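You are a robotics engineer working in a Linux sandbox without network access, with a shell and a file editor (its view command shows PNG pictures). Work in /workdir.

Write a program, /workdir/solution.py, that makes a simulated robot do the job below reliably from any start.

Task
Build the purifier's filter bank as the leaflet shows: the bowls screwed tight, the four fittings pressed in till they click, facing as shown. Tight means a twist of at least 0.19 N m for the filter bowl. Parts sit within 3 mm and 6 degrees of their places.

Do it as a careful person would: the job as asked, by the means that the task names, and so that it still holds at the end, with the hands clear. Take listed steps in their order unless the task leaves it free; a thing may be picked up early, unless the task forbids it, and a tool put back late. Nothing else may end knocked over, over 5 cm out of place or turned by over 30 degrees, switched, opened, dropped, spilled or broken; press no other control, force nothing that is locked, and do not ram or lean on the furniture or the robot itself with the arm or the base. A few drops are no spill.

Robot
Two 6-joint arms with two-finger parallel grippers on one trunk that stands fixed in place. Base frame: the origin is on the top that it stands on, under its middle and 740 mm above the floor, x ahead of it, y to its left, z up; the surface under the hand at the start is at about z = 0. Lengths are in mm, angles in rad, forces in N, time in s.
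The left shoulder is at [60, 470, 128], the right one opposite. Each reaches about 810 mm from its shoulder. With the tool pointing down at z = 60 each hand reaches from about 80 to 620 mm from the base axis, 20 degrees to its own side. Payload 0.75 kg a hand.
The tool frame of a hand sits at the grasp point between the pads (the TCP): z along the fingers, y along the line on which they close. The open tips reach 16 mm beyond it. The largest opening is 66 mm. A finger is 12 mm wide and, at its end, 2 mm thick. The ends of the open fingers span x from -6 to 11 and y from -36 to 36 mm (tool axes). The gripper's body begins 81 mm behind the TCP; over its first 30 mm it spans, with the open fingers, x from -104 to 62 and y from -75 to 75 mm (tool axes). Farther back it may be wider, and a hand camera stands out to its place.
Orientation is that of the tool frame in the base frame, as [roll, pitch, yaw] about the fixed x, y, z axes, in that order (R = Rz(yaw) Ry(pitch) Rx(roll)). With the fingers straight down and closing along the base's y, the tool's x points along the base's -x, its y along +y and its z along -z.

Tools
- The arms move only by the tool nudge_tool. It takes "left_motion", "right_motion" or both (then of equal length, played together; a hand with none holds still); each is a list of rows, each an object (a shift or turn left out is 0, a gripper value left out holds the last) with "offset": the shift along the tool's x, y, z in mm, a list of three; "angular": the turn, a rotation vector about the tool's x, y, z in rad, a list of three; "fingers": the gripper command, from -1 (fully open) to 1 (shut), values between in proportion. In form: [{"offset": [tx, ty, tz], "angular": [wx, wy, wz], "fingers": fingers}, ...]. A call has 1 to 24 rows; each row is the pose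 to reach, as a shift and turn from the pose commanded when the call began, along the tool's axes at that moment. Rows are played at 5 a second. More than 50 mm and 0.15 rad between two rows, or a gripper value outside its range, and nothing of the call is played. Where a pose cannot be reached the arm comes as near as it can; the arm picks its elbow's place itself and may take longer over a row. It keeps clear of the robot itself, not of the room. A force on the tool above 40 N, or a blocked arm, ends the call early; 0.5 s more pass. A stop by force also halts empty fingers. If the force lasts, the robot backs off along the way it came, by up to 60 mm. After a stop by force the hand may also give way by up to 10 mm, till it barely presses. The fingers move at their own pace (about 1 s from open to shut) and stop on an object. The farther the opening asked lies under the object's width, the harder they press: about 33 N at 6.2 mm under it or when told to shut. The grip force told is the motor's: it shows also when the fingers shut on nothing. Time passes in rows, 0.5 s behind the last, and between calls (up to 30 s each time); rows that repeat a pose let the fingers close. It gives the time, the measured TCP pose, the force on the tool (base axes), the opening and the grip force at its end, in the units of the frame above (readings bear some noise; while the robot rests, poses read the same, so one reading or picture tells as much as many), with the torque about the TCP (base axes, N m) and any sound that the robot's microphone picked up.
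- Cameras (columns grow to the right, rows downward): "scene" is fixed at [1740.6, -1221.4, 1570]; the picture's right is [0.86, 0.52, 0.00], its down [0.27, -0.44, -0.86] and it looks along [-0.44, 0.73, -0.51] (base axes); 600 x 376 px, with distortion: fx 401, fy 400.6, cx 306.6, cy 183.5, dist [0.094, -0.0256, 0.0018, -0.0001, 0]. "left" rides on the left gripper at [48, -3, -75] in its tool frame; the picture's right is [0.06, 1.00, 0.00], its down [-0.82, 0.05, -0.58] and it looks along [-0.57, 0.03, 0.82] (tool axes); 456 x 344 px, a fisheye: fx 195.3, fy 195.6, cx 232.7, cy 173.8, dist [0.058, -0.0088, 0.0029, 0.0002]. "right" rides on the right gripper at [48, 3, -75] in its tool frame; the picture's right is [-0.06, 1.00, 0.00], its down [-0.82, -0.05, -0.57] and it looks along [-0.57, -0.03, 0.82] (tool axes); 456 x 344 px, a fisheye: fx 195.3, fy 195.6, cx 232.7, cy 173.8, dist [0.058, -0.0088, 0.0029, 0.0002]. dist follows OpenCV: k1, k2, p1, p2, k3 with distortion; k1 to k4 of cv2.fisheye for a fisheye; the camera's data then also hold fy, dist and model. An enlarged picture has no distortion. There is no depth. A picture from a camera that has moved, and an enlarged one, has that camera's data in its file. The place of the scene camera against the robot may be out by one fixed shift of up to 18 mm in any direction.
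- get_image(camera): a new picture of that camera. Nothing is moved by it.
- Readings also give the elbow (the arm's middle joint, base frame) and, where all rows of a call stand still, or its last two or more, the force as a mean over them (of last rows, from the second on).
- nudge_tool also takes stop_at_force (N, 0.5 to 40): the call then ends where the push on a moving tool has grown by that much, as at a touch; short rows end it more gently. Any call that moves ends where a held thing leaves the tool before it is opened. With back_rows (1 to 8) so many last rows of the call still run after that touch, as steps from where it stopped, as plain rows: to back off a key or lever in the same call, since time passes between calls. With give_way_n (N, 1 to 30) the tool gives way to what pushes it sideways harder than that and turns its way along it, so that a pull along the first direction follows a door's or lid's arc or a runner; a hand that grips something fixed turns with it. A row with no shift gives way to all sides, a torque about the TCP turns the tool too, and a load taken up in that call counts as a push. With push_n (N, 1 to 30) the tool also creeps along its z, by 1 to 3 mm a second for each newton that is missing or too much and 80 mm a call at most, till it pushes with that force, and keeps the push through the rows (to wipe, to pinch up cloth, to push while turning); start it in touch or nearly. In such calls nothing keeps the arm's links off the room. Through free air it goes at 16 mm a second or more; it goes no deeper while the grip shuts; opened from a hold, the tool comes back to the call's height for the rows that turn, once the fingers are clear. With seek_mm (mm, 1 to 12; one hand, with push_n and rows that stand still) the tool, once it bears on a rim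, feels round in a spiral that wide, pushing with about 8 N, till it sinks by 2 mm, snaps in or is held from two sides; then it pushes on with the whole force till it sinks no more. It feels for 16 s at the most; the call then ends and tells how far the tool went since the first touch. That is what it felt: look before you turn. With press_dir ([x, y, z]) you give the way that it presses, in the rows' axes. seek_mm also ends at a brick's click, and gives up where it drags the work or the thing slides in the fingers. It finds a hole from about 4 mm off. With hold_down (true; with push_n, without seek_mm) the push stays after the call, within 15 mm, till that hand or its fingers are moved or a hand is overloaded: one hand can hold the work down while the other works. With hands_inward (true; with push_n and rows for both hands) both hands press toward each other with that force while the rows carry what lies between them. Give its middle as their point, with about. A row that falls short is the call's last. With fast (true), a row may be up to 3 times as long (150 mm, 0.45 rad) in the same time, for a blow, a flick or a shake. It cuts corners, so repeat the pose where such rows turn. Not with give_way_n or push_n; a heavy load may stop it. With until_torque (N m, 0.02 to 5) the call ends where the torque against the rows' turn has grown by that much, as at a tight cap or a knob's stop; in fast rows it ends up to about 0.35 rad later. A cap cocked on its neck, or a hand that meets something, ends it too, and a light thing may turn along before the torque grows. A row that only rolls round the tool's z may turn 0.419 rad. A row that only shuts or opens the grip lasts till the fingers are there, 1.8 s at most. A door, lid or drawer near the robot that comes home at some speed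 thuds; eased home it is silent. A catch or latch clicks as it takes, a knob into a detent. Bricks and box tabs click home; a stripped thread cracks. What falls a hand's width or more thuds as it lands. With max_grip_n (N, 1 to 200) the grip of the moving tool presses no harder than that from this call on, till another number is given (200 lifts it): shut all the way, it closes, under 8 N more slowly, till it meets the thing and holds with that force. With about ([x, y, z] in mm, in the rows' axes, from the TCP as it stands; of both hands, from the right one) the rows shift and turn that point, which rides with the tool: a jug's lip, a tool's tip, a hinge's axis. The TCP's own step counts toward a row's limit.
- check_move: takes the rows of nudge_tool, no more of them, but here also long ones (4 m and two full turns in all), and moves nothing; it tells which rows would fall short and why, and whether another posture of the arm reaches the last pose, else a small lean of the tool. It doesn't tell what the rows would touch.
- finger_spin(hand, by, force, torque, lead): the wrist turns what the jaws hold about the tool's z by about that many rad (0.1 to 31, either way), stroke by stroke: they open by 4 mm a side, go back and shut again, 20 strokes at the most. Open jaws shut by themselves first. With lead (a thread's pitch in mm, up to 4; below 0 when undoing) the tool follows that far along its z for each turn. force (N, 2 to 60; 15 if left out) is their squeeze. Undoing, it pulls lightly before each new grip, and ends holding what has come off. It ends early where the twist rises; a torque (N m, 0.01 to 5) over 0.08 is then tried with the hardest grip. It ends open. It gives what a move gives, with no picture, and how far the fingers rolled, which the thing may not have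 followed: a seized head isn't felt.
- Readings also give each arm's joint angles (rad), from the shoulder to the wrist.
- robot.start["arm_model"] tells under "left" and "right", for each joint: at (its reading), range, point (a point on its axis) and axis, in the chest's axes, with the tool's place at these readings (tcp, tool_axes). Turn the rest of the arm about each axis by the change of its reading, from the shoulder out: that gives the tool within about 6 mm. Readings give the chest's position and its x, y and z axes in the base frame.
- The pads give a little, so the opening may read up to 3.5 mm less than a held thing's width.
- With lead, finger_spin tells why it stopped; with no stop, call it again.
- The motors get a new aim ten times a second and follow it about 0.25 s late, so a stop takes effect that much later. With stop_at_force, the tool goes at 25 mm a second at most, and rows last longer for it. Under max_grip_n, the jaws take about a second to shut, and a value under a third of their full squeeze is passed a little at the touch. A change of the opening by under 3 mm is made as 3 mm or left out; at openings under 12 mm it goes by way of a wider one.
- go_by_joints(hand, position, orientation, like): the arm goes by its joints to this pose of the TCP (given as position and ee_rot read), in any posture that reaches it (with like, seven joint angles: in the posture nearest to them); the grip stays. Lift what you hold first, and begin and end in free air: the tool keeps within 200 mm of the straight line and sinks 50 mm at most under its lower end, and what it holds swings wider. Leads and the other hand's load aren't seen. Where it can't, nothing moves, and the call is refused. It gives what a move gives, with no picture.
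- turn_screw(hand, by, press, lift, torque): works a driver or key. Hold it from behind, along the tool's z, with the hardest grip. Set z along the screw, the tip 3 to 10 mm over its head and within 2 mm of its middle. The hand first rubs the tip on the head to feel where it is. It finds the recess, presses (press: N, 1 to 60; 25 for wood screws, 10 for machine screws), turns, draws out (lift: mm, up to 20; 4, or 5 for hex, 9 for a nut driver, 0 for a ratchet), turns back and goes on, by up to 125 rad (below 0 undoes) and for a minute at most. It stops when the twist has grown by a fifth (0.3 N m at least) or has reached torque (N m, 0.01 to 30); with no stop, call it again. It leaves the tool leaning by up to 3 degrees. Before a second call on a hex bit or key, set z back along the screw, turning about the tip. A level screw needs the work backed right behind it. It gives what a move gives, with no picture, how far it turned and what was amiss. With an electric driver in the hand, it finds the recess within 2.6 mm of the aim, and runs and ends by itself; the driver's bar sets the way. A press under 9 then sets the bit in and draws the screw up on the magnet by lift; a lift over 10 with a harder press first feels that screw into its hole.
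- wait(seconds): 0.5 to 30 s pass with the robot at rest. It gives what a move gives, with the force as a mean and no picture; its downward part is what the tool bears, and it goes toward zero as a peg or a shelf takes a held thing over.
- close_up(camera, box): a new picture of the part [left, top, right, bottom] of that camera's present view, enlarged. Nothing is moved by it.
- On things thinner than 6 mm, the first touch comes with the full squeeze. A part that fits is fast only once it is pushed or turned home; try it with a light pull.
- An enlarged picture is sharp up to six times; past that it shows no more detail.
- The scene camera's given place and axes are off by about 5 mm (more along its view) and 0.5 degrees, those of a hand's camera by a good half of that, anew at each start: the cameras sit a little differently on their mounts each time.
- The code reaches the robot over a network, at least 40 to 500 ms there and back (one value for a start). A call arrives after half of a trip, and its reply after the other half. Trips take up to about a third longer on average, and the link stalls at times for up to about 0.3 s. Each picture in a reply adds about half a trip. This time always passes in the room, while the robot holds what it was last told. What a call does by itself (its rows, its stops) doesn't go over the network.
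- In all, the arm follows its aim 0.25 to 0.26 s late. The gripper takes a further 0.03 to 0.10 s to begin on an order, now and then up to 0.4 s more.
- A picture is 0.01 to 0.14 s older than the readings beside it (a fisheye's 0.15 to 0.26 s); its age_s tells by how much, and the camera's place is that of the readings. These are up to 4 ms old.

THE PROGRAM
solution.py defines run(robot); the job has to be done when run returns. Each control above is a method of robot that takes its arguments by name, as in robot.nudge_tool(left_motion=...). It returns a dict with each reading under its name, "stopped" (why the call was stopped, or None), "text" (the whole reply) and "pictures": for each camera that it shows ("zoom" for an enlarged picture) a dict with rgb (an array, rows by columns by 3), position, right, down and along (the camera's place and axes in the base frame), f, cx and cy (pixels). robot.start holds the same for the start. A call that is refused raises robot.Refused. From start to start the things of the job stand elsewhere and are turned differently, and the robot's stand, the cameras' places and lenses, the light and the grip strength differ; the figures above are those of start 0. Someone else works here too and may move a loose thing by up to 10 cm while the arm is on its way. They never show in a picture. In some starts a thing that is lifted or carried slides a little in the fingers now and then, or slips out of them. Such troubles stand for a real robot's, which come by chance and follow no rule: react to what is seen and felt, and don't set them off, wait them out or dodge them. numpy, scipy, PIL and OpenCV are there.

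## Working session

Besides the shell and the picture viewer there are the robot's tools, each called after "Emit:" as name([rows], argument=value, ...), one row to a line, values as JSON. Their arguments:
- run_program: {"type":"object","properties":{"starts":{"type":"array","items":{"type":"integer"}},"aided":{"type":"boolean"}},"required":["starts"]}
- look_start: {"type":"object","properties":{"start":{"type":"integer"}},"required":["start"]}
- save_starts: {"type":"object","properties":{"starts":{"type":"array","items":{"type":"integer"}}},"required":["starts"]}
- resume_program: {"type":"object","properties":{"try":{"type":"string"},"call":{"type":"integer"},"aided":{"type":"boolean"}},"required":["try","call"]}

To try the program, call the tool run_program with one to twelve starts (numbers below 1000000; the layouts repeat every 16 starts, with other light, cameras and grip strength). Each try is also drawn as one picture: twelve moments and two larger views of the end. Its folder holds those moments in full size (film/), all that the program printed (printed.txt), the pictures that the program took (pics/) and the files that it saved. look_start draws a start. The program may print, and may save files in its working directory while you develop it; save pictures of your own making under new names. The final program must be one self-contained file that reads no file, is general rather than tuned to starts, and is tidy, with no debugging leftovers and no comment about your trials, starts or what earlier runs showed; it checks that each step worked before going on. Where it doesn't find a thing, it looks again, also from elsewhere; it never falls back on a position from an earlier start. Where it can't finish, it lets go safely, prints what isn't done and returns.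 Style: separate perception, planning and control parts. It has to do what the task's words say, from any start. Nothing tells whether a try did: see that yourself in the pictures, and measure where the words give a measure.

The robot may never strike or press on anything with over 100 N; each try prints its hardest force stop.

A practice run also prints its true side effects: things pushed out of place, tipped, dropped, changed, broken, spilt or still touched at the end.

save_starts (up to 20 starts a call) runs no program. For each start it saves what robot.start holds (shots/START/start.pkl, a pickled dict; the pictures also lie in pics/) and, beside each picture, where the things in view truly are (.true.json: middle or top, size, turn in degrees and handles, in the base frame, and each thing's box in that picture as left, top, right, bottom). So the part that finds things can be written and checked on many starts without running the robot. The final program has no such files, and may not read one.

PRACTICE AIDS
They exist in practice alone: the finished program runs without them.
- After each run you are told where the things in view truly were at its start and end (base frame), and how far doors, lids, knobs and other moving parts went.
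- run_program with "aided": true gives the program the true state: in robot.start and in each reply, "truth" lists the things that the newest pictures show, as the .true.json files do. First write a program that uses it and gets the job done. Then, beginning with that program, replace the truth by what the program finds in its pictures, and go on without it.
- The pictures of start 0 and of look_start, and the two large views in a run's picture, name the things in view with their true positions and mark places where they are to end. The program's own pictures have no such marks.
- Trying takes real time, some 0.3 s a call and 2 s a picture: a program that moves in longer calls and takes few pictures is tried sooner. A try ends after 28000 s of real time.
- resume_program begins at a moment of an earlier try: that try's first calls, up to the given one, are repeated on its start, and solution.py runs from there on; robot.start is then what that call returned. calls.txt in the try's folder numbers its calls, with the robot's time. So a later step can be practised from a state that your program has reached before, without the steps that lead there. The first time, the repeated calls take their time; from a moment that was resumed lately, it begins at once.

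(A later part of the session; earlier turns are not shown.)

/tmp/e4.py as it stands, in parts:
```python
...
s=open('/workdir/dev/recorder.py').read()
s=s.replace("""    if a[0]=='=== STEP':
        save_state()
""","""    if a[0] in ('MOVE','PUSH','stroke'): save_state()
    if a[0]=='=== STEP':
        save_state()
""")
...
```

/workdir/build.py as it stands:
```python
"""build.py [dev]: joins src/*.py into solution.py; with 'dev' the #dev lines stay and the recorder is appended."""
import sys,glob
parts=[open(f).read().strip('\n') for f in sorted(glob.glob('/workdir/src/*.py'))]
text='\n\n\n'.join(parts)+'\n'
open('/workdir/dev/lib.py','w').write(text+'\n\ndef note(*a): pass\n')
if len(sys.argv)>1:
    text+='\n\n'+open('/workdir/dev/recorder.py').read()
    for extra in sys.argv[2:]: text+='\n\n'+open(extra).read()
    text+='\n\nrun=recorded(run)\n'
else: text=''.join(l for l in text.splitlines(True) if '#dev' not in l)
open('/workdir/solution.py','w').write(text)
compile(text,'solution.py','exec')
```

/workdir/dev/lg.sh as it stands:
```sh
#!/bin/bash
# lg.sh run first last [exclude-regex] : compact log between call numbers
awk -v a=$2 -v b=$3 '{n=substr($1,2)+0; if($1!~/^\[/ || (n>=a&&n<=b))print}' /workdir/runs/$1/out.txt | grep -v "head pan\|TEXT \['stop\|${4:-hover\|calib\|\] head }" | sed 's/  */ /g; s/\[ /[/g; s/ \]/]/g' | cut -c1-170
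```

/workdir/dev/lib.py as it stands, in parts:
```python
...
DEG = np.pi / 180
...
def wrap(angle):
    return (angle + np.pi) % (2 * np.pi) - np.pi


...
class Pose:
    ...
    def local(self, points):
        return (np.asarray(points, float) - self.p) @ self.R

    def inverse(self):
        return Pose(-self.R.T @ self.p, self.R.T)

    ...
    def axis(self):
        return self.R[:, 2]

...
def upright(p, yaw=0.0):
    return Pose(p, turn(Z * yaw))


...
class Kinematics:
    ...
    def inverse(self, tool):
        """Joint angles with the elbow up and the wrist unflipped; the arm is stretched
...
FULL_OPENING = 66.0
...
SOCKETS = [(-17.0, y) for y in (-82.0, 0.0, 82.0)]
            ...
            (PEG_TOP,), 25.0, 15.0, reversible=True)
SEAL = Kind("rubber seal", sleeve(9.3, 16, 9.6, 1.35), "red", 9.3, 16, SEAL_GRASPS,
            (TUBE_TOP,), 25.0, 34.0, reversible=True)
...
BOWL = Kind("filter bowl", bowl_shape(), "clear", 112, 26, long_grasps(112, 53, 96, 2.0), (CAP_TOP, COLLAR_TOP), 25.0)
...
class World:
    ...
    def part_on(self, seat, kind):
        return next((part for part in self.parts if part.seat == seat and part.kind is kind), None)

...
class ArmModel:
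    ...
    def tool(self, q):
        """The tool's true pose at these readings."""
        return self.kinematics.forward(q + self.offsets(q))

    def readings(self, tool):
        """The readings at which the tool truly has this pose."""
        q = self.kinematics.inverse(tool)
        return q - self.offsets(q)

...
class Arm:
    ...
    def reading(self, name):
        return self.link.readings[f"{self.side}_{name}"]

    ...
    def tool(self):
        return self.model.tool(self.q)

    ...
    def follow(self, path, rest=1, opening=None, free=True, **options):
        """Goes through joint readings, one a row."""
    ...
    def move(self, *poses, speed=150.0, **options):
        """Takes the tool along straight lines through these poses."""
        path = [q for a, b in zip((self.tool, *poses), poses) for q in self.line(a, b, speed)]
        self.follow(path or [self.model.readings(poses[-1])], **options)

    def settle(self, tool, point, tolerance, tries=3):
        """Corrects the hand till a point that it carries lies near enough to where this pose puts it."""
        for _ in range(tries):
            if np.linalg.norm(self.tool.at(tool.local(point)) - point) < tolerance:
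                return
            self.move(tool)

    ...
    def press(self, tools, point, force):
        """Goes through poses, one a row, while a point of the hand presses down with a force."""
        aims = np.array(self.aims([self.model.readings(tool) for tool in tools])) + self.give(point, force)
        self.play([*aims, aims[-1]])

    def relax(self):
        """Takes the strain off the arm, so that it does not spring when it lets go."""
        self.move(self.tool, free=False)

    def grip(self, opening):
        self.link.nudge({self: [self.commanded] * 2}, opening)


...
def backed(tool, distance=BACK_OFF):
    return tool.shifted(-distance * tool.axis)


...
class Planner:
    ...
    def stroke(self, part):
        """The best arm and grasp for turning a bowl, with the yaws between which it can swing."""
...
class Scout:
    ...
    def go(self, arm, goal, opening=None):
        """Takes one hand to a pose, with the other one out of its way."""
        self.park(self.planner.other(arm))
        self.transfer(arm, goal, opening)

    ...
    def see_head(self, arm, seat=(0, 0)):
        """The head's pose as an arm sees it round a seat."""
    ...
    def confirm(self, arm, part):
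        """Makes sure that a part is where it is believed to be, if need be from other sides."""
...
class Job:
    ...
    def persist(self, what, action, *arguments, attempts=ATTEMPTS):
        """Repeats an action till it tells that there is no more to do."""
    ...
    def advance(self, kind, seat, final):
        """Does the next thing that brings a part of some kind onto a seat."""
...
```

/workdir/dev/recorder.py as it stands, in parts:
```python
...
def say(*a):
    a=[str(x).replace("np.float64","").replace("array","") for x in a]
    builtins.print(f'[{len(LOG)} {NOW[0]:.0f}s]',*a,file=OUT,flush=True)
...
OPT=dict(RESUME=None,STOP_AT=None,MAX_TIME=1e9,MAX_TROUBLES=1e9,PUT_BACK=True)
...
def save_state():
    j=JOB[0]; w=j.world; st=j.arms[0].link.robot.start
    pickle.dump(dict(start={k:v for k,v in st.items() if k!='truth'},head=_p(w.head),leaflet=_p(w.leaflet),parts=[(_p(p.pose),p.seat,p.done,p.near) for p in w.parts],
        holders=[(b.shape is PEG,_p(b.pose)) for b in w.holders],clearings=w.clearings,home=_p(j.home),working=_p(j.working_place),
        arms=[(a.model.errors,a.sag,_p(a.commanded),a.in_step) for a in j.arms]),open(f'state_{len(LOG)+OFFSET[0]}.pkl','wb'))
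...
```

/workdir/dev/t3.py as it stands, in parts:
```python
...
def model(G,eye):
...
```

```bash
cd /workdir; dev/lg.sh 020_start5 0 900 "hover\|calib\|\] head \|\] load\|at grasp\|loose\|STEP\| push \|gripped" | sed 's/aside/a/; s/rubber seal/seal/' | cut -c1-150 | head -120
```

```text
[1 638s] MOVE 2.3 right [524. -336. 4.] -> (-17.0, 82.0) hd/lean [120, 35]
[21 669s] TRY mineral cartridge 0 1.2 [-0.1 0.2 -5.6] F [2.6, 5.4, 0.9]
[34 686s] seated mineral cartridge 8 114 0.73 [0.5 0.7 35.3] [0.1 -0.2] yaw 60.0 match 0.55
[34 686s] MOVE 1.7 right [523. -415. 4.] -> (-17.0, 0.0) hd/lean [-120, 25]
[55 721s] TRY carbon cartridge 0 1.2 [-0.8 -0.5 -8.9] F [3.4, 3.8, 0.6]
[68 737s] seated carbon cartridge 17 127 0.75 [-0.3 -0.2 35.6] [0.5 0.4] yaw 50.0 match 0.54
[68 737s] MOVE 0.1 right [524. -256. 4.] -> (-17.0, -82.0) hd/lean [20, 15]
[86 760s] TRY sediment cartridge 0 1.2 [0.3 0.8 -6.3] F [-0.4, 0.3, 1.7]
[99 776s] seated sediment cartridge 26 137 0.7 [0.1 0.2 36.1] [0.2 0.5] yaw 40.0 match 0.48
[99 776s] MOVE 2.6 right [602. -256. 4.] -> (-17.0, 82.0) hd/lean [50, 33]
[117 801s] TRY end cap 0 1.2 [0.1 0.2 -5.5] F [-0.2, 1.2, 2.3]
[125 810s] seated end cap 35 236 0.89 [0.1 0.7 113.1] [0.1 0.] yaw 60.0 match 0.66
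[125 810s] MOVE 2.2 right [602. -336. 4.] -> (-17.0, 0.0) hd/lean [10, 25]
[144 836s] TRY end cap 0 1.2 [0.3 0.1 -6.6] F [0.6, 0.8, 2.0]
[151 844s] seated end cap 44 225 0.94 [0.5 -0.1 113.4] [0.2 0.] yaw 50.0 match 0.66
[151 844s] MOVE 2.1 right [601. -416. 4.] -> (-17.0, -82.0) hd/lean [10, 15]
[169 869s] TRY end cap 0 1.2 [0.3 -0.3 -5.6] F [0.4, -0.1, 2.3]
[177 878s] seated end cap 53 229 0.89 [0.9 -0.2 113.5] [-0.1 0.2] yaw 40.0 match 0.66
[177 878s] MOVE 1.8 right [437. -255. 4.] -> (-17.0, 82.0) hd/lean [-20, 45]
[197 906s] TRY filter bowl 0 1.2 [0.1 -0.5 -6.1] F [2.3, 4.3, 0.6]
[204 914s] TRY filter bowl 0 1.2 [1.7 0.2 -1.3] F [0.6, 0.0, 5.9]
[205 916s] TRY filter bowl 0 2.2 [1.2 0. -1.3] F [3.6, 4.4, 0.9]
[206 919s] TRY filter bowl 0 3.2 [1.2 0. -1.4] F [3.2, 6.7, 1.3]
[207 922s] TRY filter bowl 0 None [1.9 -0. -1.5] F [4.6, 8.1, 3.1]
[216 932s] TRY filter bowl 1 1.2 [1.8 -0.2 -1.9] F [-1.3, -1.5, 5.1]
[217 934s] TRY filter bowl 1 2.2 [-0.7 -0.3 -6.7] F [3.2, 4.8, 1.5]
[218 935s] low 30.0 [0.7 -0.1 32.4] F [-1.5, -2.1, 6.8]
[223 940s] seated filter bowl 66 157 0.52 [0.4 -0.1 32.9] [0.7 1.6] yaw 50.0 match 0.24
[223 940s] stroke left 30 150
[240 968s] turned 150 z 32.9 [-0.07, -0.04, -0.06, 0.12, 0.13, 0.04, -0.0, -0.1, -0.08] 51.5
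[257 995s] turned 300 z 31.7 [-0.11, -0.02, 0.01, 0.03, 0.06, 0.03, 0.02, 0.01] 51.5
[277 1023s] turned 420 z 30.4 [-0.21, 0.04, 0.07, 0.18, 0.19, 0.13, 0.11, 0.07, 0.31] 51.5
[282 1027s] seated filter bowl 74 150 0.55 [0. -0.3 31.2] [-0.1 0.8] yaw 0.0 match 0.39
[282 1027s] stroke left 30 150
[296 1050s] turned 150 z 31.2 [-0.23, -0.02, -0.03, -0.16, -0.04, 0.02, -0.0, -0.08] 51.5
[314 1078s] turned 300 z 29.9 [-0.19, -0.15, -0.08, 0.07, 0.01, -0.04, 0.04, -0.0] 51.5
[330 1102s] turned 450 z 28.7 [-0.14, -0.06, 0.06, 0.05, -0.03, -0.05, -0.02, 0.02] 51.5
[342 1121s] turned 510 z 27.4 [-0.24, 0.02, 0.35] 51.5
[347 1126s] seated filter bowl 84 147 0.58 [0.5 -0.1 26.] [-0.4 0.3] yaw 0.0 match 0.41
[347 1126s] slide from [411.4 -32.3 0.] -12.1 to [430. -27.9 0.] 0.0
[347 1126s] PRINT While sliding the head: the hands have no room to slide the filter head.
[347 1126s] slide from [411.4 -32.3 0.] -12.1 to [430. -27.9 0.] 0.0
[347 1126s] PRINT While sliding the head: the hands have no room to slide the filter head.
[347 1126s] slide from [411.4 -32.3 0.] -12.1 to [430. -27.9 0.] 0.0
[347 1126s] PRINT While sliding the head: the hands have no room to slide the filter head.
[347 1126s] MOVE 0.4 right [436. -334. 4.] -> (-17.0, 0.0) hd/lean [20, 25]
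[368 1156s] TRY filter bowl 0 1.2 [-0.6 1.3 -10.1] F [4.2, 5.0, 2.3]
[374 1163s] TRY filter bowl 0 1.2 [0.4 -0.5 -5.9] F [-2.4, 0.1, 0.2]
[375 1164s] low 30.0 [1.3 -0.2 33.8] F [3.4, 5.2, 2.1]
[380 1168s] seated filter bowl 95 151 0.65 [0.1 0.1 35.5] [-1.6 -1.1] yaw 60.0 match 0.43
[380 1168s] stroke right 30 140
[394 1190s] turned 140 z 33.0 [0.02, 0.01, 0.0, 0.06, -0.0, -0.04, -0.13] 52.9
[412 1217s] turned 280 z 31.8 [-0.06, -0.04, -0.04, 0.13, 0.03, 0.06, 0.01, -0.01] 52.4
[432 1244s] turned 420 z 30.7 [-0.05, -0.07, 0.05, 0.07, 0.21, 0.21, 0.18, -0.02, -0.06, 0.12] 52.0
[448 1268s] turned 560 z 29.5 [-0.25, -0.08, 0.07, 0.04, 0.01, 0.2, -0.02, 0.11] 53.1
[463 1292s] turned 700 z 28.3 [-0.23, -0.04, -0.11, 0.04, -0.02, 0.07, -0.1] 51.8
[479 1317s] turned 840 z 27.2 [-0.03, -0.2, -0.06, 0.02, 0.01, -0.0, 0.1] 52.4
[493 1338s] turned 925 z 26.0 [-0.28, -0.03, 0.08, 0.27, 0.36] 52.7
[498 1342s] seated filter bowl 111 149 0.63 [0.3 0.3 27.] [-1.1 -0.5] yaw -0.0 match 0.39
[498 1342s] slide from [409.7 -35.7 0.] -12.2 to [430. -27.9 0.] 0.0
[498 1342s] PRINT While sliding the head: the hands have no room to slide the filter head.
[498 1342s] slide from [409.7 -35.7 0.] -12.2 to [430. -27.9 0.] 0.0
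[498 1342s] PRINT While sliding the head: the hands have no room to slide the filter head.
[498 1342s] slide from [409.7 -35.7 0.] -12.2 to [430. -27.9 0.] 0.0
[498 1342s] PRINT While sliding the head: the hands have no room to slide the filter head.
[498 1342s] MOVE 0.2 right [454. -432. 4.] -> (-17.0, -82.0) hd/lean [0, 15]
[516 1369s] TRY filter bowl 0 1.2 [0.5 -0.4 -6.7] F [3.8, 3.1, 0.0]
[523 1377s] TRY filter bowl 0 1.2 [0.7 -0.7 -4.5] F [-0.4, -0.3, 8.2]
[524 1378s] low 30.0 [1.5 -0.5 35.4] F [-1.5, -1.2, 15.0]
[529 1382s] seated filter bowl 122 163 0.53 [-0.1 -0.1 33.4] [0.5 1.5] yaw 60.0 match 0.43
[529 1382s] stroke right 10 250
[548 1413s] turned 250 z 33.0 [-0.14, -0.17, -0.1, -0.11, -0.13, -0.06, 0.03, -0.1, -0.11, -0.11, -0.18, -0.11, -0.1] 51.8
[571 1451s] turned 500 z 30.9 [-0.06, 0.06, -0.16, -0.11, -0.01, -0.01, 0.09, -0.07, 0.0, 0.04, -0.09, -0.22, -0.13] 52.9
[592 1487s] turned 750 z 28.8 [-0.03, -0.06, -0.17, -0.09, -0.05, 0.05, 0.05, -0.02, -0.1, 0.04, -0.05, -0.03, -0.04] 52.6
[611 1519s] turned 920 z 26.8 [-0.16, -0.11, -0.1, -0.14, -0.08, -0.04, 0.07, 0.17, 0.23, 0.53] 51.8
[616 1524s] seated filter bowl 132 168 0.55 [1.5 -0.1 24.9] [-0.8 0.3] yaw 0.0 match 0.48
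[616 1524s] slide from [413.1 -34.4 0.] -12.1 to [430. -27.9 0.] 0.0
[616 1524s] PRINT While sliding the head: the hands have no room to slide the filter head.
[616 1524s] slide from [413.1 -34.4 0.] -12.1 to [430. -27.9 0.] 0.0
[616 1524s] PRINT While sliding the head: the hands have no room to slide the filter head.
[616 1524s] slide from [413.1 -34.4 0.] -12.1 to [430. -27.9 0.] 0.0
[616 1524s] PRINT While sliding the head: the hands have no room to slide the filter head.
[616 1524s] MOVE 2.1 right [432. -165. 28.] -> (46.1, -123.0) hd/lean [79, 24]
[619 1530s] seated blue inlet elbow 134 197 0.89 [-1. 0.8 26.8] [-0.2 0.4] yaw -91.4 match 0.64
[622 1533s] seated blue inlet elbow 136 215 0.87 [-0.3 0.7 27.2] [0.1 0.2] yaw -91.1 match 0.64
[631 1545s] TEXT ['heard: snap']
[636 1549s] seated blue inlet elbow 140 196 0.9 [-1. 0.6 25.1] [-0.2 0.4] yaw -91.3 match 0.64
[636 1549s] slide from [413.2 -35.4 0.] -11.5 to [430. -27.9 0.] 0.0
[636 1549s] PRINT While sliding the head: the hands have no room to slide the filter head.
[636 1549s] slide from [413.2 -35.4 0.] -11.5 to [430. -27.9 0.] 0.0
[636 1549s] PRINT While sliding the head: the hands have no room to slide the filter head.
[636 1549s] slide from [413.2 -35.4 0.] -11.5 to [430. -27.9 0.] 0.0
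[636 1549s] PRINT While sliding the head: the hands have no room to slide the filter head.
[636 1549s] MOVE 4.3 left [605. 249. 6.] -> (46.1, 123.0) hd/lean [-92, 55]
[657 1581s] TRY yellow outlet elbow 0 1.2 [-0.2 0.4 -6.3] F [0.7, -0.7, 2.2]
[662 1588s] TEXT ['heard: snap']
[667 1593s] seated yellow outlet elbow 149 224 0.8 [-0.4 -1. 26.6] [-0. 0.2] yaw 90.8 match 0.31
[667 1593s] slide from [413.6 -33. 0.] -12.1 to [430. -27.9 0.] 0.0
[667 1593s] PRINT While sliding the head: the hands have no room to slide the filter head.
[667 1593s] slide from [413.6 -33. 0.] -12.1 to [430. -27.9 0.] 0.0
[667 1593s] PRINT While sliding the head: the hands have no room to slide the filter head.
[667 1593s] slide from [413.6 -33. 0.] -12.1 to [430. -27.9 0.] 0.0
[667 1593s] PRINT While sliding the head: the hands have no room to slide the filter head.
[667 1593s] MOVE 1.0 right [450. -83. 28.] -> (46.1, -41.0) hd/lean [98, 15]
[671 1604s] seated pressure gauge 151 206 0.77 [-0.2 0.3 27.4] [0.2 0.4] yaw 0.4 match 0.46
[674 1607s] seated pressure gauge 153 217 0.81 [-0.2 0.3 27.4] [0.2 0.5] yaw 0.4 match 0.49
[681 1616s] TEXT ['heard: snap']
[686 1621s] seated pressure gauge 157 213 0.77 [-0.2 0.1 26.3] [0.1 0.2] yaw -0.6 match 0.47
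[686 1621s] slide from [414.4 -33.1 0.] -11.8 to [430. -27.9 0.] 0.0
[686 1621s] PRINT While sliding the head: the hands have no room to slide the filter head.
[686 1621s] slide from [414.4 -33.1 0.] -11.8 to [430. -27.9 0.] 0.0
[686 1621s] PRINT While sliding the head: the hands have no room to slide the filter head.
[686 1621s] slide from [414.4 -33.1 0.] -11.8 to [430. -27.9 0.] 0.0
[686 1621s] PRINT While sliding the head: the hands have no room to slide the filter head.
[686 1621s] PRINT Giving up: there is no way to get the red stopper to its seat.
[686 1621s] slide from [414.4 -33.1 0.] -11.8 to [461.8 -27.9 0.] 10.7
[686 1621s] PRINT While sliding the head: the hands have no room to slide the filter head.
[686 1621s] slide from [414.4 -33.1 0.] -11.8 to [461.8 -27.9 0.] 10.7
[686 1621s] PRINT While sliding the head: the hands have no room to slide the filter head.
[686 1621s] slide from [414.4 -33.1 0.] -11.8 to [461.8 -27.9 0.] 10.7
```

```bash
cd /workdir; tail -1 runs/020_start5/out.txt; dev/lg.sh 020_start5 196 350 "calib\|at grasp" | grep "\] head\|turned\|hover\|load" | cut -c1-100 | awk 'NR<=45'; dev/lg.sh 020_start5 624 686 | grep "push\|gripped" | cut -c1-120
```

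```text
[687 1630s] real time 4695 cpu 64 pictures 158
[196 904s] hover 3 [-0.5 -1.1 1.]
[199 908s] load filter bowl 61 137 0.58 [-0.2 -2.4 2.5 1.3 -1.3 -1.1] match 0.41
[200 908s] head 62 69 0.81 [0.1 0. -0.3 -0. 0. -0.]
[201 910s] hover 7 [1.1 0.3 10.3]
[202 911s] hover 4 [1.2 -0.7 5.6]
[203 912s] hover 3 [-0.1 0.2 3.4]
[210 924s] load filter bowl 63 136 0.6 [2.6 0.5 -4.1 -0.1 2.6 -0.] match 0.42
[211 924s] head 64 68 0.84 [-0.1 -0.2 -0.1 -0. 0. 0.2]
[212 927s] hover 7 [-1. -0.5 3.9]
[213 928s] hover 4 [-0.4 -1.3 4.4]
[214 929s] hover 3 [0.3 1.1 4.8]
[215 930s] hover 3 [-1.6 -0.2 3.2]
[222 940s] head 65 61 0.87 [-0.8 -2. -0.5 -0. 0. 0.4]
[226 949s] head 67 114 0.82 [0.4 0.1 -0. 0. -0. -0.]
[229 953s] head 68 94 0.85 [0.2 -0.2 -0. -0. 0. 0.1]
[240 968s] turned 150 z 32.9 [-0.07, -0.04, -0.06, 0.12, 0.13, 0.04, -0.0, -0.1, -0.08] 51.5
[243 971s] head 69 128 0.79 [0.1 0.6 0.1 -0. -0. -0.1]
[247 980s] head 70 95 0.87 [-0.4 -0.2 -0.2 -0. 0. 0.2]
[257 995s] turned 300 z 31.7 [-0.11, -0.02, 0.01, 0.03, 0.06, 0.03, 0.02, 0.01] 51.5
[260 997s] head 71 134 0.77 [0.9 -0.1 0.3 -0. -0.1 -0.2]
[264 1006s] head 72 93 0.86 [-0.6 0.2 0. -0. 0. 0.2]
[277 1023s] turned 420 z 30.4 [-0.21, 0.04, 0.07, 0.18, 0.19, 0.13, 0.11, 0.07, 0.31] 51.5
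[281 1027s] head 73 131 0.7 [0.2 -0. 0.4 -0.1 -0.1 -0.]
[284 1033s] head 75 114 0.85 [-0.5 0. 0.1 -0. -0. 0.1]
[287 1037s] head 76 94 0.81 [0.1 0.1 0.1 -0. -0. 0.1]
[296 1050s] turned 150 z 31.2 [-0.23, -0.02, -0.03, -0.16, -0.04, 0.02, -0.0, -0.08] 51.5
[299 1053s] head 77 127 0.74 [0.5 -0.2 0.4 -0. -0.1 -0.2]
[303 1062s] head 78 93 0.85 [-0.5 0. -0.1 -0. -0. 0.2]
[314 1078s] turned 300 z 29.9 [-0.19, -0.15, -0.08, 0.07, 0.01, -0.04, 0.04, -0.0] 51.5
[317 1080s] head 79 128 0.81 [0.4 0.4 0.3 -0. -0.1 -0.2]
[321 1089s] head 80 91 0.78 [-0.4 -0.3 -0. -0. -0. 0.2]
[330 1102s] turned 450 z 28.7 [-0.14, -0.06, 0.06, 0.05, -0.03, -0.05, -0.02, 0.02] 51.5
[333 1105s] head 81 127 0.74 [0.6 0.3 0.1 -0.1 -0. -0.2]
[337 1114s] head 82 87 0.85 [-0.5 -0.1 -0.1 -0. -0. 0.2]
[342 1121s] turned 510 z 27.4 [-0.24, 0.02, 0.35] 51.5
[346 1126s] head 83 114 0.36 [-0.3 -5.8 -0.3 0. 0. 0.3]
[346 1126s] head 83 140 0.76 [-16.3 0.2 0.5 0. -0.1 -13.2]
[625 1538s] gripped 14.6 32.3 [0.6 0.8 0.2]
[628 1540s] push 0.0 [-0.7 -0.7 27.5] lag 3.5 aside [0. 0.] F [-1.8, -1.2, 6.4] 
[629 1542s] push 6.0 [-0.8 -0.5 27.2] lag 3.2 aside [0.3 0.3] F [-3.6, -2.8, 16.5] 
[630 1543s] push 12.0 [-0.6 -0.6 27.1] lag 3.1 aside [0.7 0.6] F [-2.7, -1.7, 19.9] 
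[631 1545s] push 18.0 [-0.2 -0.7 26.] lag 2.0 aside [1. 0.9] F [-5.3, -4.4, 26.7] snap
[645 1568s] gripped 14.6 33.1 [0.4 -0.1 0.9]
[658 1582s] push 0.0 [-1.1 0.1 27.8] lag 3.8 aside [0. 0.] F [0.7, -0.7, 4.2] 
[659 1584s] push 1.7 [-1.4 -0.1 27.5] lag 3.5 aside [0.6 -0.] F [-2.9, 0.7, 10.3] 
[660 1585s] push 7.7 [-1.1 -0.3 27.3] lag 3.3 aside [1.3 0.] F [-0.4, -0.9, 14.2] 
[661 1587s] push 13.7 [-0.9 -0.1 27.1] lag 3.1 aside [1.8 0.2] F [-0.3, -0.8, 19.8] 
[662 1588s] push 19.7 [-0.8 0.4 26.3] lag 2.3 aside [2.2 0.3] F [-1.3, -0.6, 25.6] snap
[677 1612s] gripped 36.2 33.1 [0. 0.1 -2.6]
[680 1615s] push 0.0 [-1.8 1.3 28.5] lag 4.5 aside [0. 0.] F [-2.0, -3.2, 15.2] 
[681 1616s] push 6.0 [-1.3 1.2 27.8] lag 3.8 aside [0.9 -0.6] F [-3.4, -1.8, 19.6] snap
```

```bash
cd /workdir; cat > dev/x_bowl.py <<'EOF'
def experiment(j):
    w,sc,fit,pl=j.world,j.scout,j.fitter,j.planner
    seat=SOCKETS[0]; j.advance(BOWL,seat,True); part=w.part_on(seat,BOWL)
    save_state()
    arm,grasp,first,last=pl.stroke(part); z=33.; head=w.head
    say('stroke',arm.side,round(np.arccos(-grasp.tool.axis[2])/DEG),round((first-last)/DEG))
    def tools(a,b,step,sink=0.):
        return [head@upright((*part.seat,z-sink),y)@grasp.tool for y in np.linspace(a,b,int(abs(b-a)/step)+2)]
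    sc.go(arm,backed(tools(first,first,1)[0]),FULL_OPENING); yaw=first; turned=0; top=0
    for n in range(8):
        head=sc.see_head(arm,seat); back=tools(yaw,first,.1); arm.move(back[0],speed=70); arm.follow([arm.model.readings(t) for t in back],rest=2)
        head=sc.see_head(arm,seat); s=tools(first,first,1)[0]; arm.settle(s,s.p,1.); arm.grip(0); yaw=first; log=[]; arm.link.sounds=''
        while yaw>last+.01 and top<26 and not arm.link.sounds:
            on=max(last,yaw-(25 if turned<780*DEG else 5)*DEG)
            force=8. if top==0 else 18.
            try: arm.press(tools(yaw,on,.09,1.)[1:],arm.tool.p,force)
            except Stopped as e: say('stopped'); top=99
            turned+=yaw-on; yaw=on; log.append(round(arm.twist,2))
            if top or arm.twist>.45 and turned>780*DEG:
                top+=1
                if top%3==1: sc.see_head(arm,seat)
                say('   at',round(turned/DEG),round(arm.twist,2),'lag deg',round(wrap((arm.tool@grasp.tool.inverse()).yaw-head.yaw-yaw)/DEG,1),'open',arm.opening,arm.reading('wrist_force'),arm.link.sounds)
        say('turned',round(turned/DEG),log,'F',arm.reading('wrist_force'),'off',head.local((arm.tool@grasp.tool.inverse()).p)-[*seat,0])
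        if top>=26 or arm.link.sounds: break
        arm.relax(); arm.grip(FULL_OPENING); z=max(25,z-3*(first-yaw)/2/np.pi)
    log=[]
    for n in range(12):
        on=yaw+6*DEG; arm.press(tools(yaw,on,.09,1.)[1:],arm.tool.p,12.); yaw=on; log.append(round(arm.twist,2))
    say('undo',log); arm.relax(); arm.grip(FULL_OPENING); arm.move(backed(arm.tool)); sc.confirm(arm,part)
OPT.update(RESUME='015_start5/state_238.pkl',EXPERIMENT=experiment)
EOF
python3 build.py dev dev/x_bowl.py
```

```text
(no output)
```

Emit:
resume_program(try="015_start5", call=238, aided=true)

```text
start 5: the program ran to its end; ended at 379 s after 12 calls; force stops 0; side effects: none; picture: runs/021_start5/film.png
truly, at the start (base frame, mm): filter head middle [461.0, -27.0, 24.0], turned 101.0 degrees; core tube middle [435.0, 218.0, 52.0], turned 86.0 degrees; rubber seal middle [515.0, 212.0, 9.0], turned 86.0 degrees; sediment cartridge middle [522.0, -255.0, 44.0], turned 90.0 degrees; end cap middle [600.0, -415.0, 11.0], turned 90.0 degrees; core tube middle [441.0, 298.0, 52.0], turned 86.0 degrees; rubber seal middle [521.0, 292.0, 9.0], turned 86.0 degrees; carbon cartridge middle [522.0, -415.0, 44.0], turned 90.0 degrees; end cap middle [600.0, -335.0, 11.0], turned 90.0 degrees; core tube middle [447.0, 378.0, 52.0], turned 86.0 degrees; rubber seal middle [527.0, 372.0, 9.0], turned 86.0 degrees; mineral cartridge middle [522.0, -335.0, 44.0], turned 90.0 degrees; end cap middle [600.0, -255.0, 11.0], turned 90.0 degrees; filter bowl middle [452.0, -431.0, 60.0], turned -104.0 degrees; filter bowl middle [435.0, -335.0, 60.0], turned 90.0 degrees; filter bowl middle [435.0, -255.0, 60.0], turned 90.0 degrees
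truly, at the end (base frame, mm): filter head middle [428.0, -31.0, 24.0], turned 91.0 degrees; core tube middle [411.0, -114.0, 73.0], turned -14.0 degrees; rubber seal middle [513.0, 213.0, 9.0], turned 86.0 degrees; sediment cartridge middle [522.0, -255.0, 44.0], turned 90.0 degrees; end cap middle [600.0, -415.0, 11.0], turned 90.0 degrees; core tube middle [410.0, -32.0, 73.0], turned 26.0 degrees; rubber seal middle [519.0, 292.0, 9.0], turned 86.0 degrees; carbon cartridge middle [522.0, -415.0, 44.0], turned 90.0 degrees; end cap middle [600.0, -335.0, 11.0], turned 90.0 degrees; core tube middle [409.0, 51.0, 73.0], turned 51.0 degrees; mineral cartridge middle [522.0, -335.0, 44.0], turned 90.0 degrees; end cap middle [600.0, -255.0, 11.0], turned 90.0 degrees; filter bowl middle [452.0, -423.0, 60.0], turned -101.0 degrees; filter bowl middle [435.0, -335.0, 60.0], turned 90.0 degrees; filter bowl middle [435.0, -255.0, 60.0], turned 90.0 degrees; inlet elbow middle [475.0, -161.0, 46.0], turned 91.0 degrees
EXCEPTION
```

```bash
cd /workdir; dev/lg.sh 021_start5 0 900 "hover\|calib\|\] load\|at grasp\|loose\|STEP\| push \|gripped" | cut -c1-250 | head -90
```

```text
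[1 361s] MOVE 0.0 right [454. -432. 4.] -> (-17.0, -82.0) hd/lean [0, 15]
[12 379s] STOPPED nudge_tool stopped in row 5 (right hand): the held thing left the tool; the commanded pose is now the measured one
[12 379s] Traceback (most recent call last):
 File "solution.py", line 2527, in g
 if OPT.get('EXPERIMENT'): OPT['EXPERIMENT'](j)
 ~~~~~~~~~~~~~~~~~^^^
 File "solution.py", line 2541, in experiment
 seat=SOCKETS[0]; j.advance(BOWL,seat,True); part=w.part_on(seat,BOWL)
 ~~~~~~~~~^^^^^^^^^^^^^^^^
 File "solution.py", line 2418, in advance
 self.fitter.carry(move)
 ~~~~~~~~~~~~~~~~~^^^^^^
 File "solution.py", line 2124, in carry
 self.deliver(arm, move.target)
 ~~~~~~~~~~~~^^^^^^^^^^^^^^^^^^
 File "solution.py", line 2160, in deliver
 self.scout.go(arm, pose.shifted(Z * stand.rise) @ arm.load.hold.inverse())
 ~~~~~~~~~~~~~^^^^^^^^^^^^^^^^^^^^^^^^^^^^^^^^^^^^^^^^^^^^^^^^^^^^^^^^^^^^^
 File "solution.py", line 1871, in go
 self.transfer(arm, goal, opening)
 ~~~~~~~~~~~~~^^^^^^^^^^^^^^^^^^^^
 File "solution.py", line 1860, in transfer
 arm.follow(self.planner.path(arm, goal, opening or 0), rest=2, opening=opening)
 ~~~~~~~~~~^^^^^^^^^^^^^^^^^^^^^^^^^^^^^^^^^^^^^^^^^^^^^^^^^^^^^^^^^^^^^^^^^^^^^
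 File "solution.py", line 1422, in follow
 self.play(aims + aims[-1:] * rest, opening, **options)
 ~~~~~~~~~^^^^^^^^^^^^^^^^^^^^^^^^^^^^^^^^^^^^^^^^^^^^^
 File "solution.py", line 1417, in play
 self.link.nudge({self: poses}, opening, **options)
 ~~~~~~~~~~~~~~~^^^^^^^^^^^^^^^^^^^^^^^^^^^^^^^^^^^
 File "solution.py", line 1311, in nudge
 raise Stopped(stopped)
<run_path>.Stopped: stopped in row 5 (right hand): the held thing left the tool; the commanded pose is now the measured one

[12 379s] real time 37 cpu 2 pictures 3
```

```bash
cd /workdir; python3 - <<'EOF'
s=open('dev/x_bowl.py').read()
s=s.replace("j.advance(BOWL,seat,True); part","j.persist('bowl',lambda:bool(w.part_on(seat,BOWL)) or j.advance(BOWL,seat,True)); part")
open('dev/x_bowl.py','w').write(s)
EOF
python3 build.py dev dev/x_bowl.py
```

```text
(no output)
```

Emit:
resume_program(try="015_start5", call=238, aided=true)

```text
start 5: the program ran to its end; ended at 568 s after 139 calls; force stops 0; side effects: fb bowl0 is still touched; picture: runs/022_start5/film.png
truly, at the start (base frame, mm): filter head middle [461.0, -27.0, 24.0], turned 101.0 degrees; core tube middle [435.0, 218.0, 52.0], turned 86.0 degrees; rubber seal middle [515.0, 212.0, 9.0], turned 86.0 degrees; sediment cartridge middle [522.0, -255.0, 44.0], turned 90.0 degrees; end cap middle [600.0, -415.0, 11.0], turned 90.0 degrees; core tube middle [441.0, 298.0, 52.0], turned 86.0 degrees; rubber seal middle [521.0, 292.0, 9.0], turned 86.0 degrees; carbon cartridge middle [522.0, -415.0, 44.0], turned 90.0 degrees; end cap middle [600.0, -335.0, 11.0], turned 90.0 degrees; core tube middle [447.0, 378.0, 52.0], turned 86.0 degrees; rubber seal middle [527.0, 372.0, 9.0], turned 86.0 degrees; mineral cartridge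 middle [522.0, -335.0, 44.0], turned 90.0 degrees; end cap middle [600.0, -255.0, 11.0], turned 90.0 degrees; filter bowl middle [452.0, -431.0, 60.0], turned -104.0 degrees; filter bowl middle [435.0, -335.0, 60.0], turned 90.0 degrees; filter bowl middle [435.0, -255.0, 60.0], turned 90.0 degrees
truly, at the end (base frame, mm): filter head middle [472.0, -58.0, 24.0], turned 55.0 degrees; core tube middle [410.0, -115.0, 73.0], turned -50.0 degrees; rubber seal middle [513.0, 213.0, 9.0], turned 86.0 degrees; sediment cartridge middle [519.0, -262.0, 44.0], turned 91.0 degrees; end cap middle [601.0, -420.0, 11.0], turned 91.0 degrees; core tube middle [457.0, -48.0, 73.0], turned -10.0 degrees; rubber seal middle [519.0, 292.0, 9.0], turned 86.0 degrees; carbon cartridge middle [523.0, -422.0, 44.0], turned 91.0 degrees; end cap middle [599.0, -340.0, 11.0], turned 91.0 degrees; core tube middle [505.0, 19.0, 73.0], turned 15.0 degrees; mineral cartridge middle [521.0, -342.0, 44.0], turned 91.0 degrees; end cap middle [597.0, -260.0, 11.0], turned 91.0 degrees; filter bowl middle [410.0, -115.0, 81.0], turned 64.0 degrees; filter bowl middle [434.0, -344.0, 60.0], turned 91.0 degrees; filter bowl middle [432.0, -264.0, 60.0], turned 91.0 degrees; inlet elbow middle [434.0, -191.0, 46.0], turned 58.0 degrees
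EXCEPTION
```

```bash
cd /workdir; dev/lg.sh 022_start5 0 900 "hover\|calib\|\] load\|at grasp\|loose\|STEP\| push \|gripped" | cut -c1-250 | head -90
```

```text
[1 361s] MOVE 0.0 right [454. -432. 4.] -> (-17.0, -82.0) hd/lean [0, 15]
[14 381s] head 4 109 0.75 [0.1 0.4 0.3 -0. 0. -0.1]
[17 383s] head 6 107 0.76 [-0.2 0.2 0.1 -0. 0. 0.1]
[20 388s] TRY filter bowl 0 1.2 [0.4 -0.1 -9.] F [5.0, 4.9, 1.6]
[23 390s] head 8 83 0.81 [0.4 -0.3 0.3 0. 0. -0.]
[26 394s] TRY filter bowl 0 1.2 [1. 0.2 -5.6] F [-0.1, -1.5, 7.9]
[27 396s] low 30.0 [1.6 0.1 34.5] F [1.0, 0.9, 8.5]
[31 400s] head 9 139 0.79 [-0.2 -0.3 1.1 0. -0. -0.3]
[32 400s] seated filter bowl 10 160 0.58 [0.8 0.6 32.8] [-0.1 -0.6] yaw 40.0 match 0.49
[32 400s] stroke right 0 250
[34 406s] head 11 184 0.72 [0.8 -0.9 0.6 -0.2 -0.1 0.4]
[37 410s] head 12 153 0.79 [-0.1 0.5 0.1 -0. 0. -0.1]
[48 430s] turned 250 [0.06, 0.04, 0.06, 0.05, 0.08, 0.03, 0.1, 0.05, 0.05, 0.04] F [4.7, 7.2, 4.6] off [-0.4 1. 29.7]
[51 433s] head 13 99 0.89 [0.1 0.7 0.3 -0. 0. -0.1]
[55 445s] head 14 152 0.76 [0.2 -0.8 0.2 -0. 0. 0.1]
[68 468s] turned 500 [0.07, 0.06, 0.03, 0.04, 0.05, 0.06, 0.03, 0.03, 0.04, 0.04] F [1.8, 2.2, 0.5] off [-0.6 0.7 28.4]
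[71 470s] head 15 97 0.85 [-0. 0.4 0.6 -0. 0. -0.1]
[75 483s] head 16 153 0.78 [-0.2 -0.6 0.7 0. 0. 0.2]
[89 507s] turned 750 [0.09, 0.07, 0.06, 0.06, 0.04, 0.08, 0.06, 0.06, 0.03, 0.08] F [6.9, 6.7, 8.6] off [-0.6 1.7 27.6]
[92 510s] head 17 98 0.87 [-0.2 0.1 0.5 0. 0. -0.3]
[96 522s] head 18 153 0.78 [0.2 -0.3 0.4 -0. 0. 0.]
[125 555s] head 19 80 0.91 [-0.5 0.2 0.4 -0. -0. -0.2]
[125 555s] at 920 0.63 lag deg 2.7 open 52.7 [-0.6, -0.8, 3.7] 
[126 556s] at 925 0.36 lag deg 1.8 open 51.7 [1.4, 2.8, 10.7] 
[127 557s] at 930 0.79 lag deg 3.3 open 51.3 [3.7, 2.4, 16.7] 
[129 558s] head 20 72 0.64 [8.9 -0.6 0.3 -0. 0. -0.]
[129 558s] at 935 0.64 lag deg 2.5 open 51.3 [-0.8, -0.8, 7.6] 
[130 560s] at 940 0.81 lag deg 3.4 open 51.3 [1.9, 2.0, 11.6] 
[131 561s] at 945 0.63 lag deg 2.6 open 51.3 [4.2, 3.0, 14.7] 
[133 562s] head 21 119 0.33 [4.5 -2.4 0.1 -0. 0. -0.6]
[133 562s] head 21 104 0.38 [20. -8.1 -0.2 -0. 0. -8.6]
[134 562s] head 22 83 0.3 [3.7 -1.6 -0.2 0. 0. 0.2]
[134 562s] head 22 77 0.53 [19.9 -4. 0.4 0. -0. 4.9]
[134 562s] at 950 0.78 lag deg 3.2 open 51.3 [5.1, 3.5, 17.2] 
[135 565s] at 955 0.99 lag deg 3.8 open 51.3 [-2.8, -3.2, 12.3] 
[136 566s] at 960 0.84 lag deg 3.3 open 51.3 [-1.1, -2.0, 12.8] 
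[138 567s] head 23 102 0.27 [4.7 -4.6 0. 0. 0. -1.]
[138 567s] head 23 134 0.4 [19.2 -11.8 0.6 0. -0.1 -7.9]
[139 567s] head 24 74 0.3 [5.8 -6.2 -0.2 0. 0. -0.1]
[139 567s] head 24 94 0.39 [13.7 -13.6 0.1 0. 0. -7.2]
[139 567s] Traceback (most recent call last):
 File "solution.py", line 2527, in g
 if OPT.get('EXPERIMENT'): OPT['EXPERIMENT'](j)
 ~~~~~~~~~~~~~~~~~^^^
 File "solution.py", line 2559, in experiment
 if top%3==1: sc.see_head(arm,seat)
 ~~~~~~~~~~~^^^^^^^^^^
 File "solution.py", line 1966, in see_head
 raise HeadLost("the filter head is not where it was")
<run_path>.HeadLost: the filter head is not where it was

[139 567s] real time 582 cpu 8 pictures 25
```

```bash
cd /workdir; ls; wc -l src/*
```

```text
__pycache__
build.py
dev
mos.py
pics
runs
shots
solution.py
src
src_ctx7
start0
tools.py
view
    19 src/00_head.py
   145 src/10_geometry.py
   155 src/20_shapes.py
    91 src/22_hand.py
   233 src/24_things.py
   210 src/30_vision.py
   189 src/35_search.py
    76 src/40_calibration.py
   124 src/45_tracking.py
   223 src/50_control.py
   350 src/60_planning.py
   179 src/70_scout.py
   302 src/80_skills.py
   126 src/90_job.py
  2422 total
```

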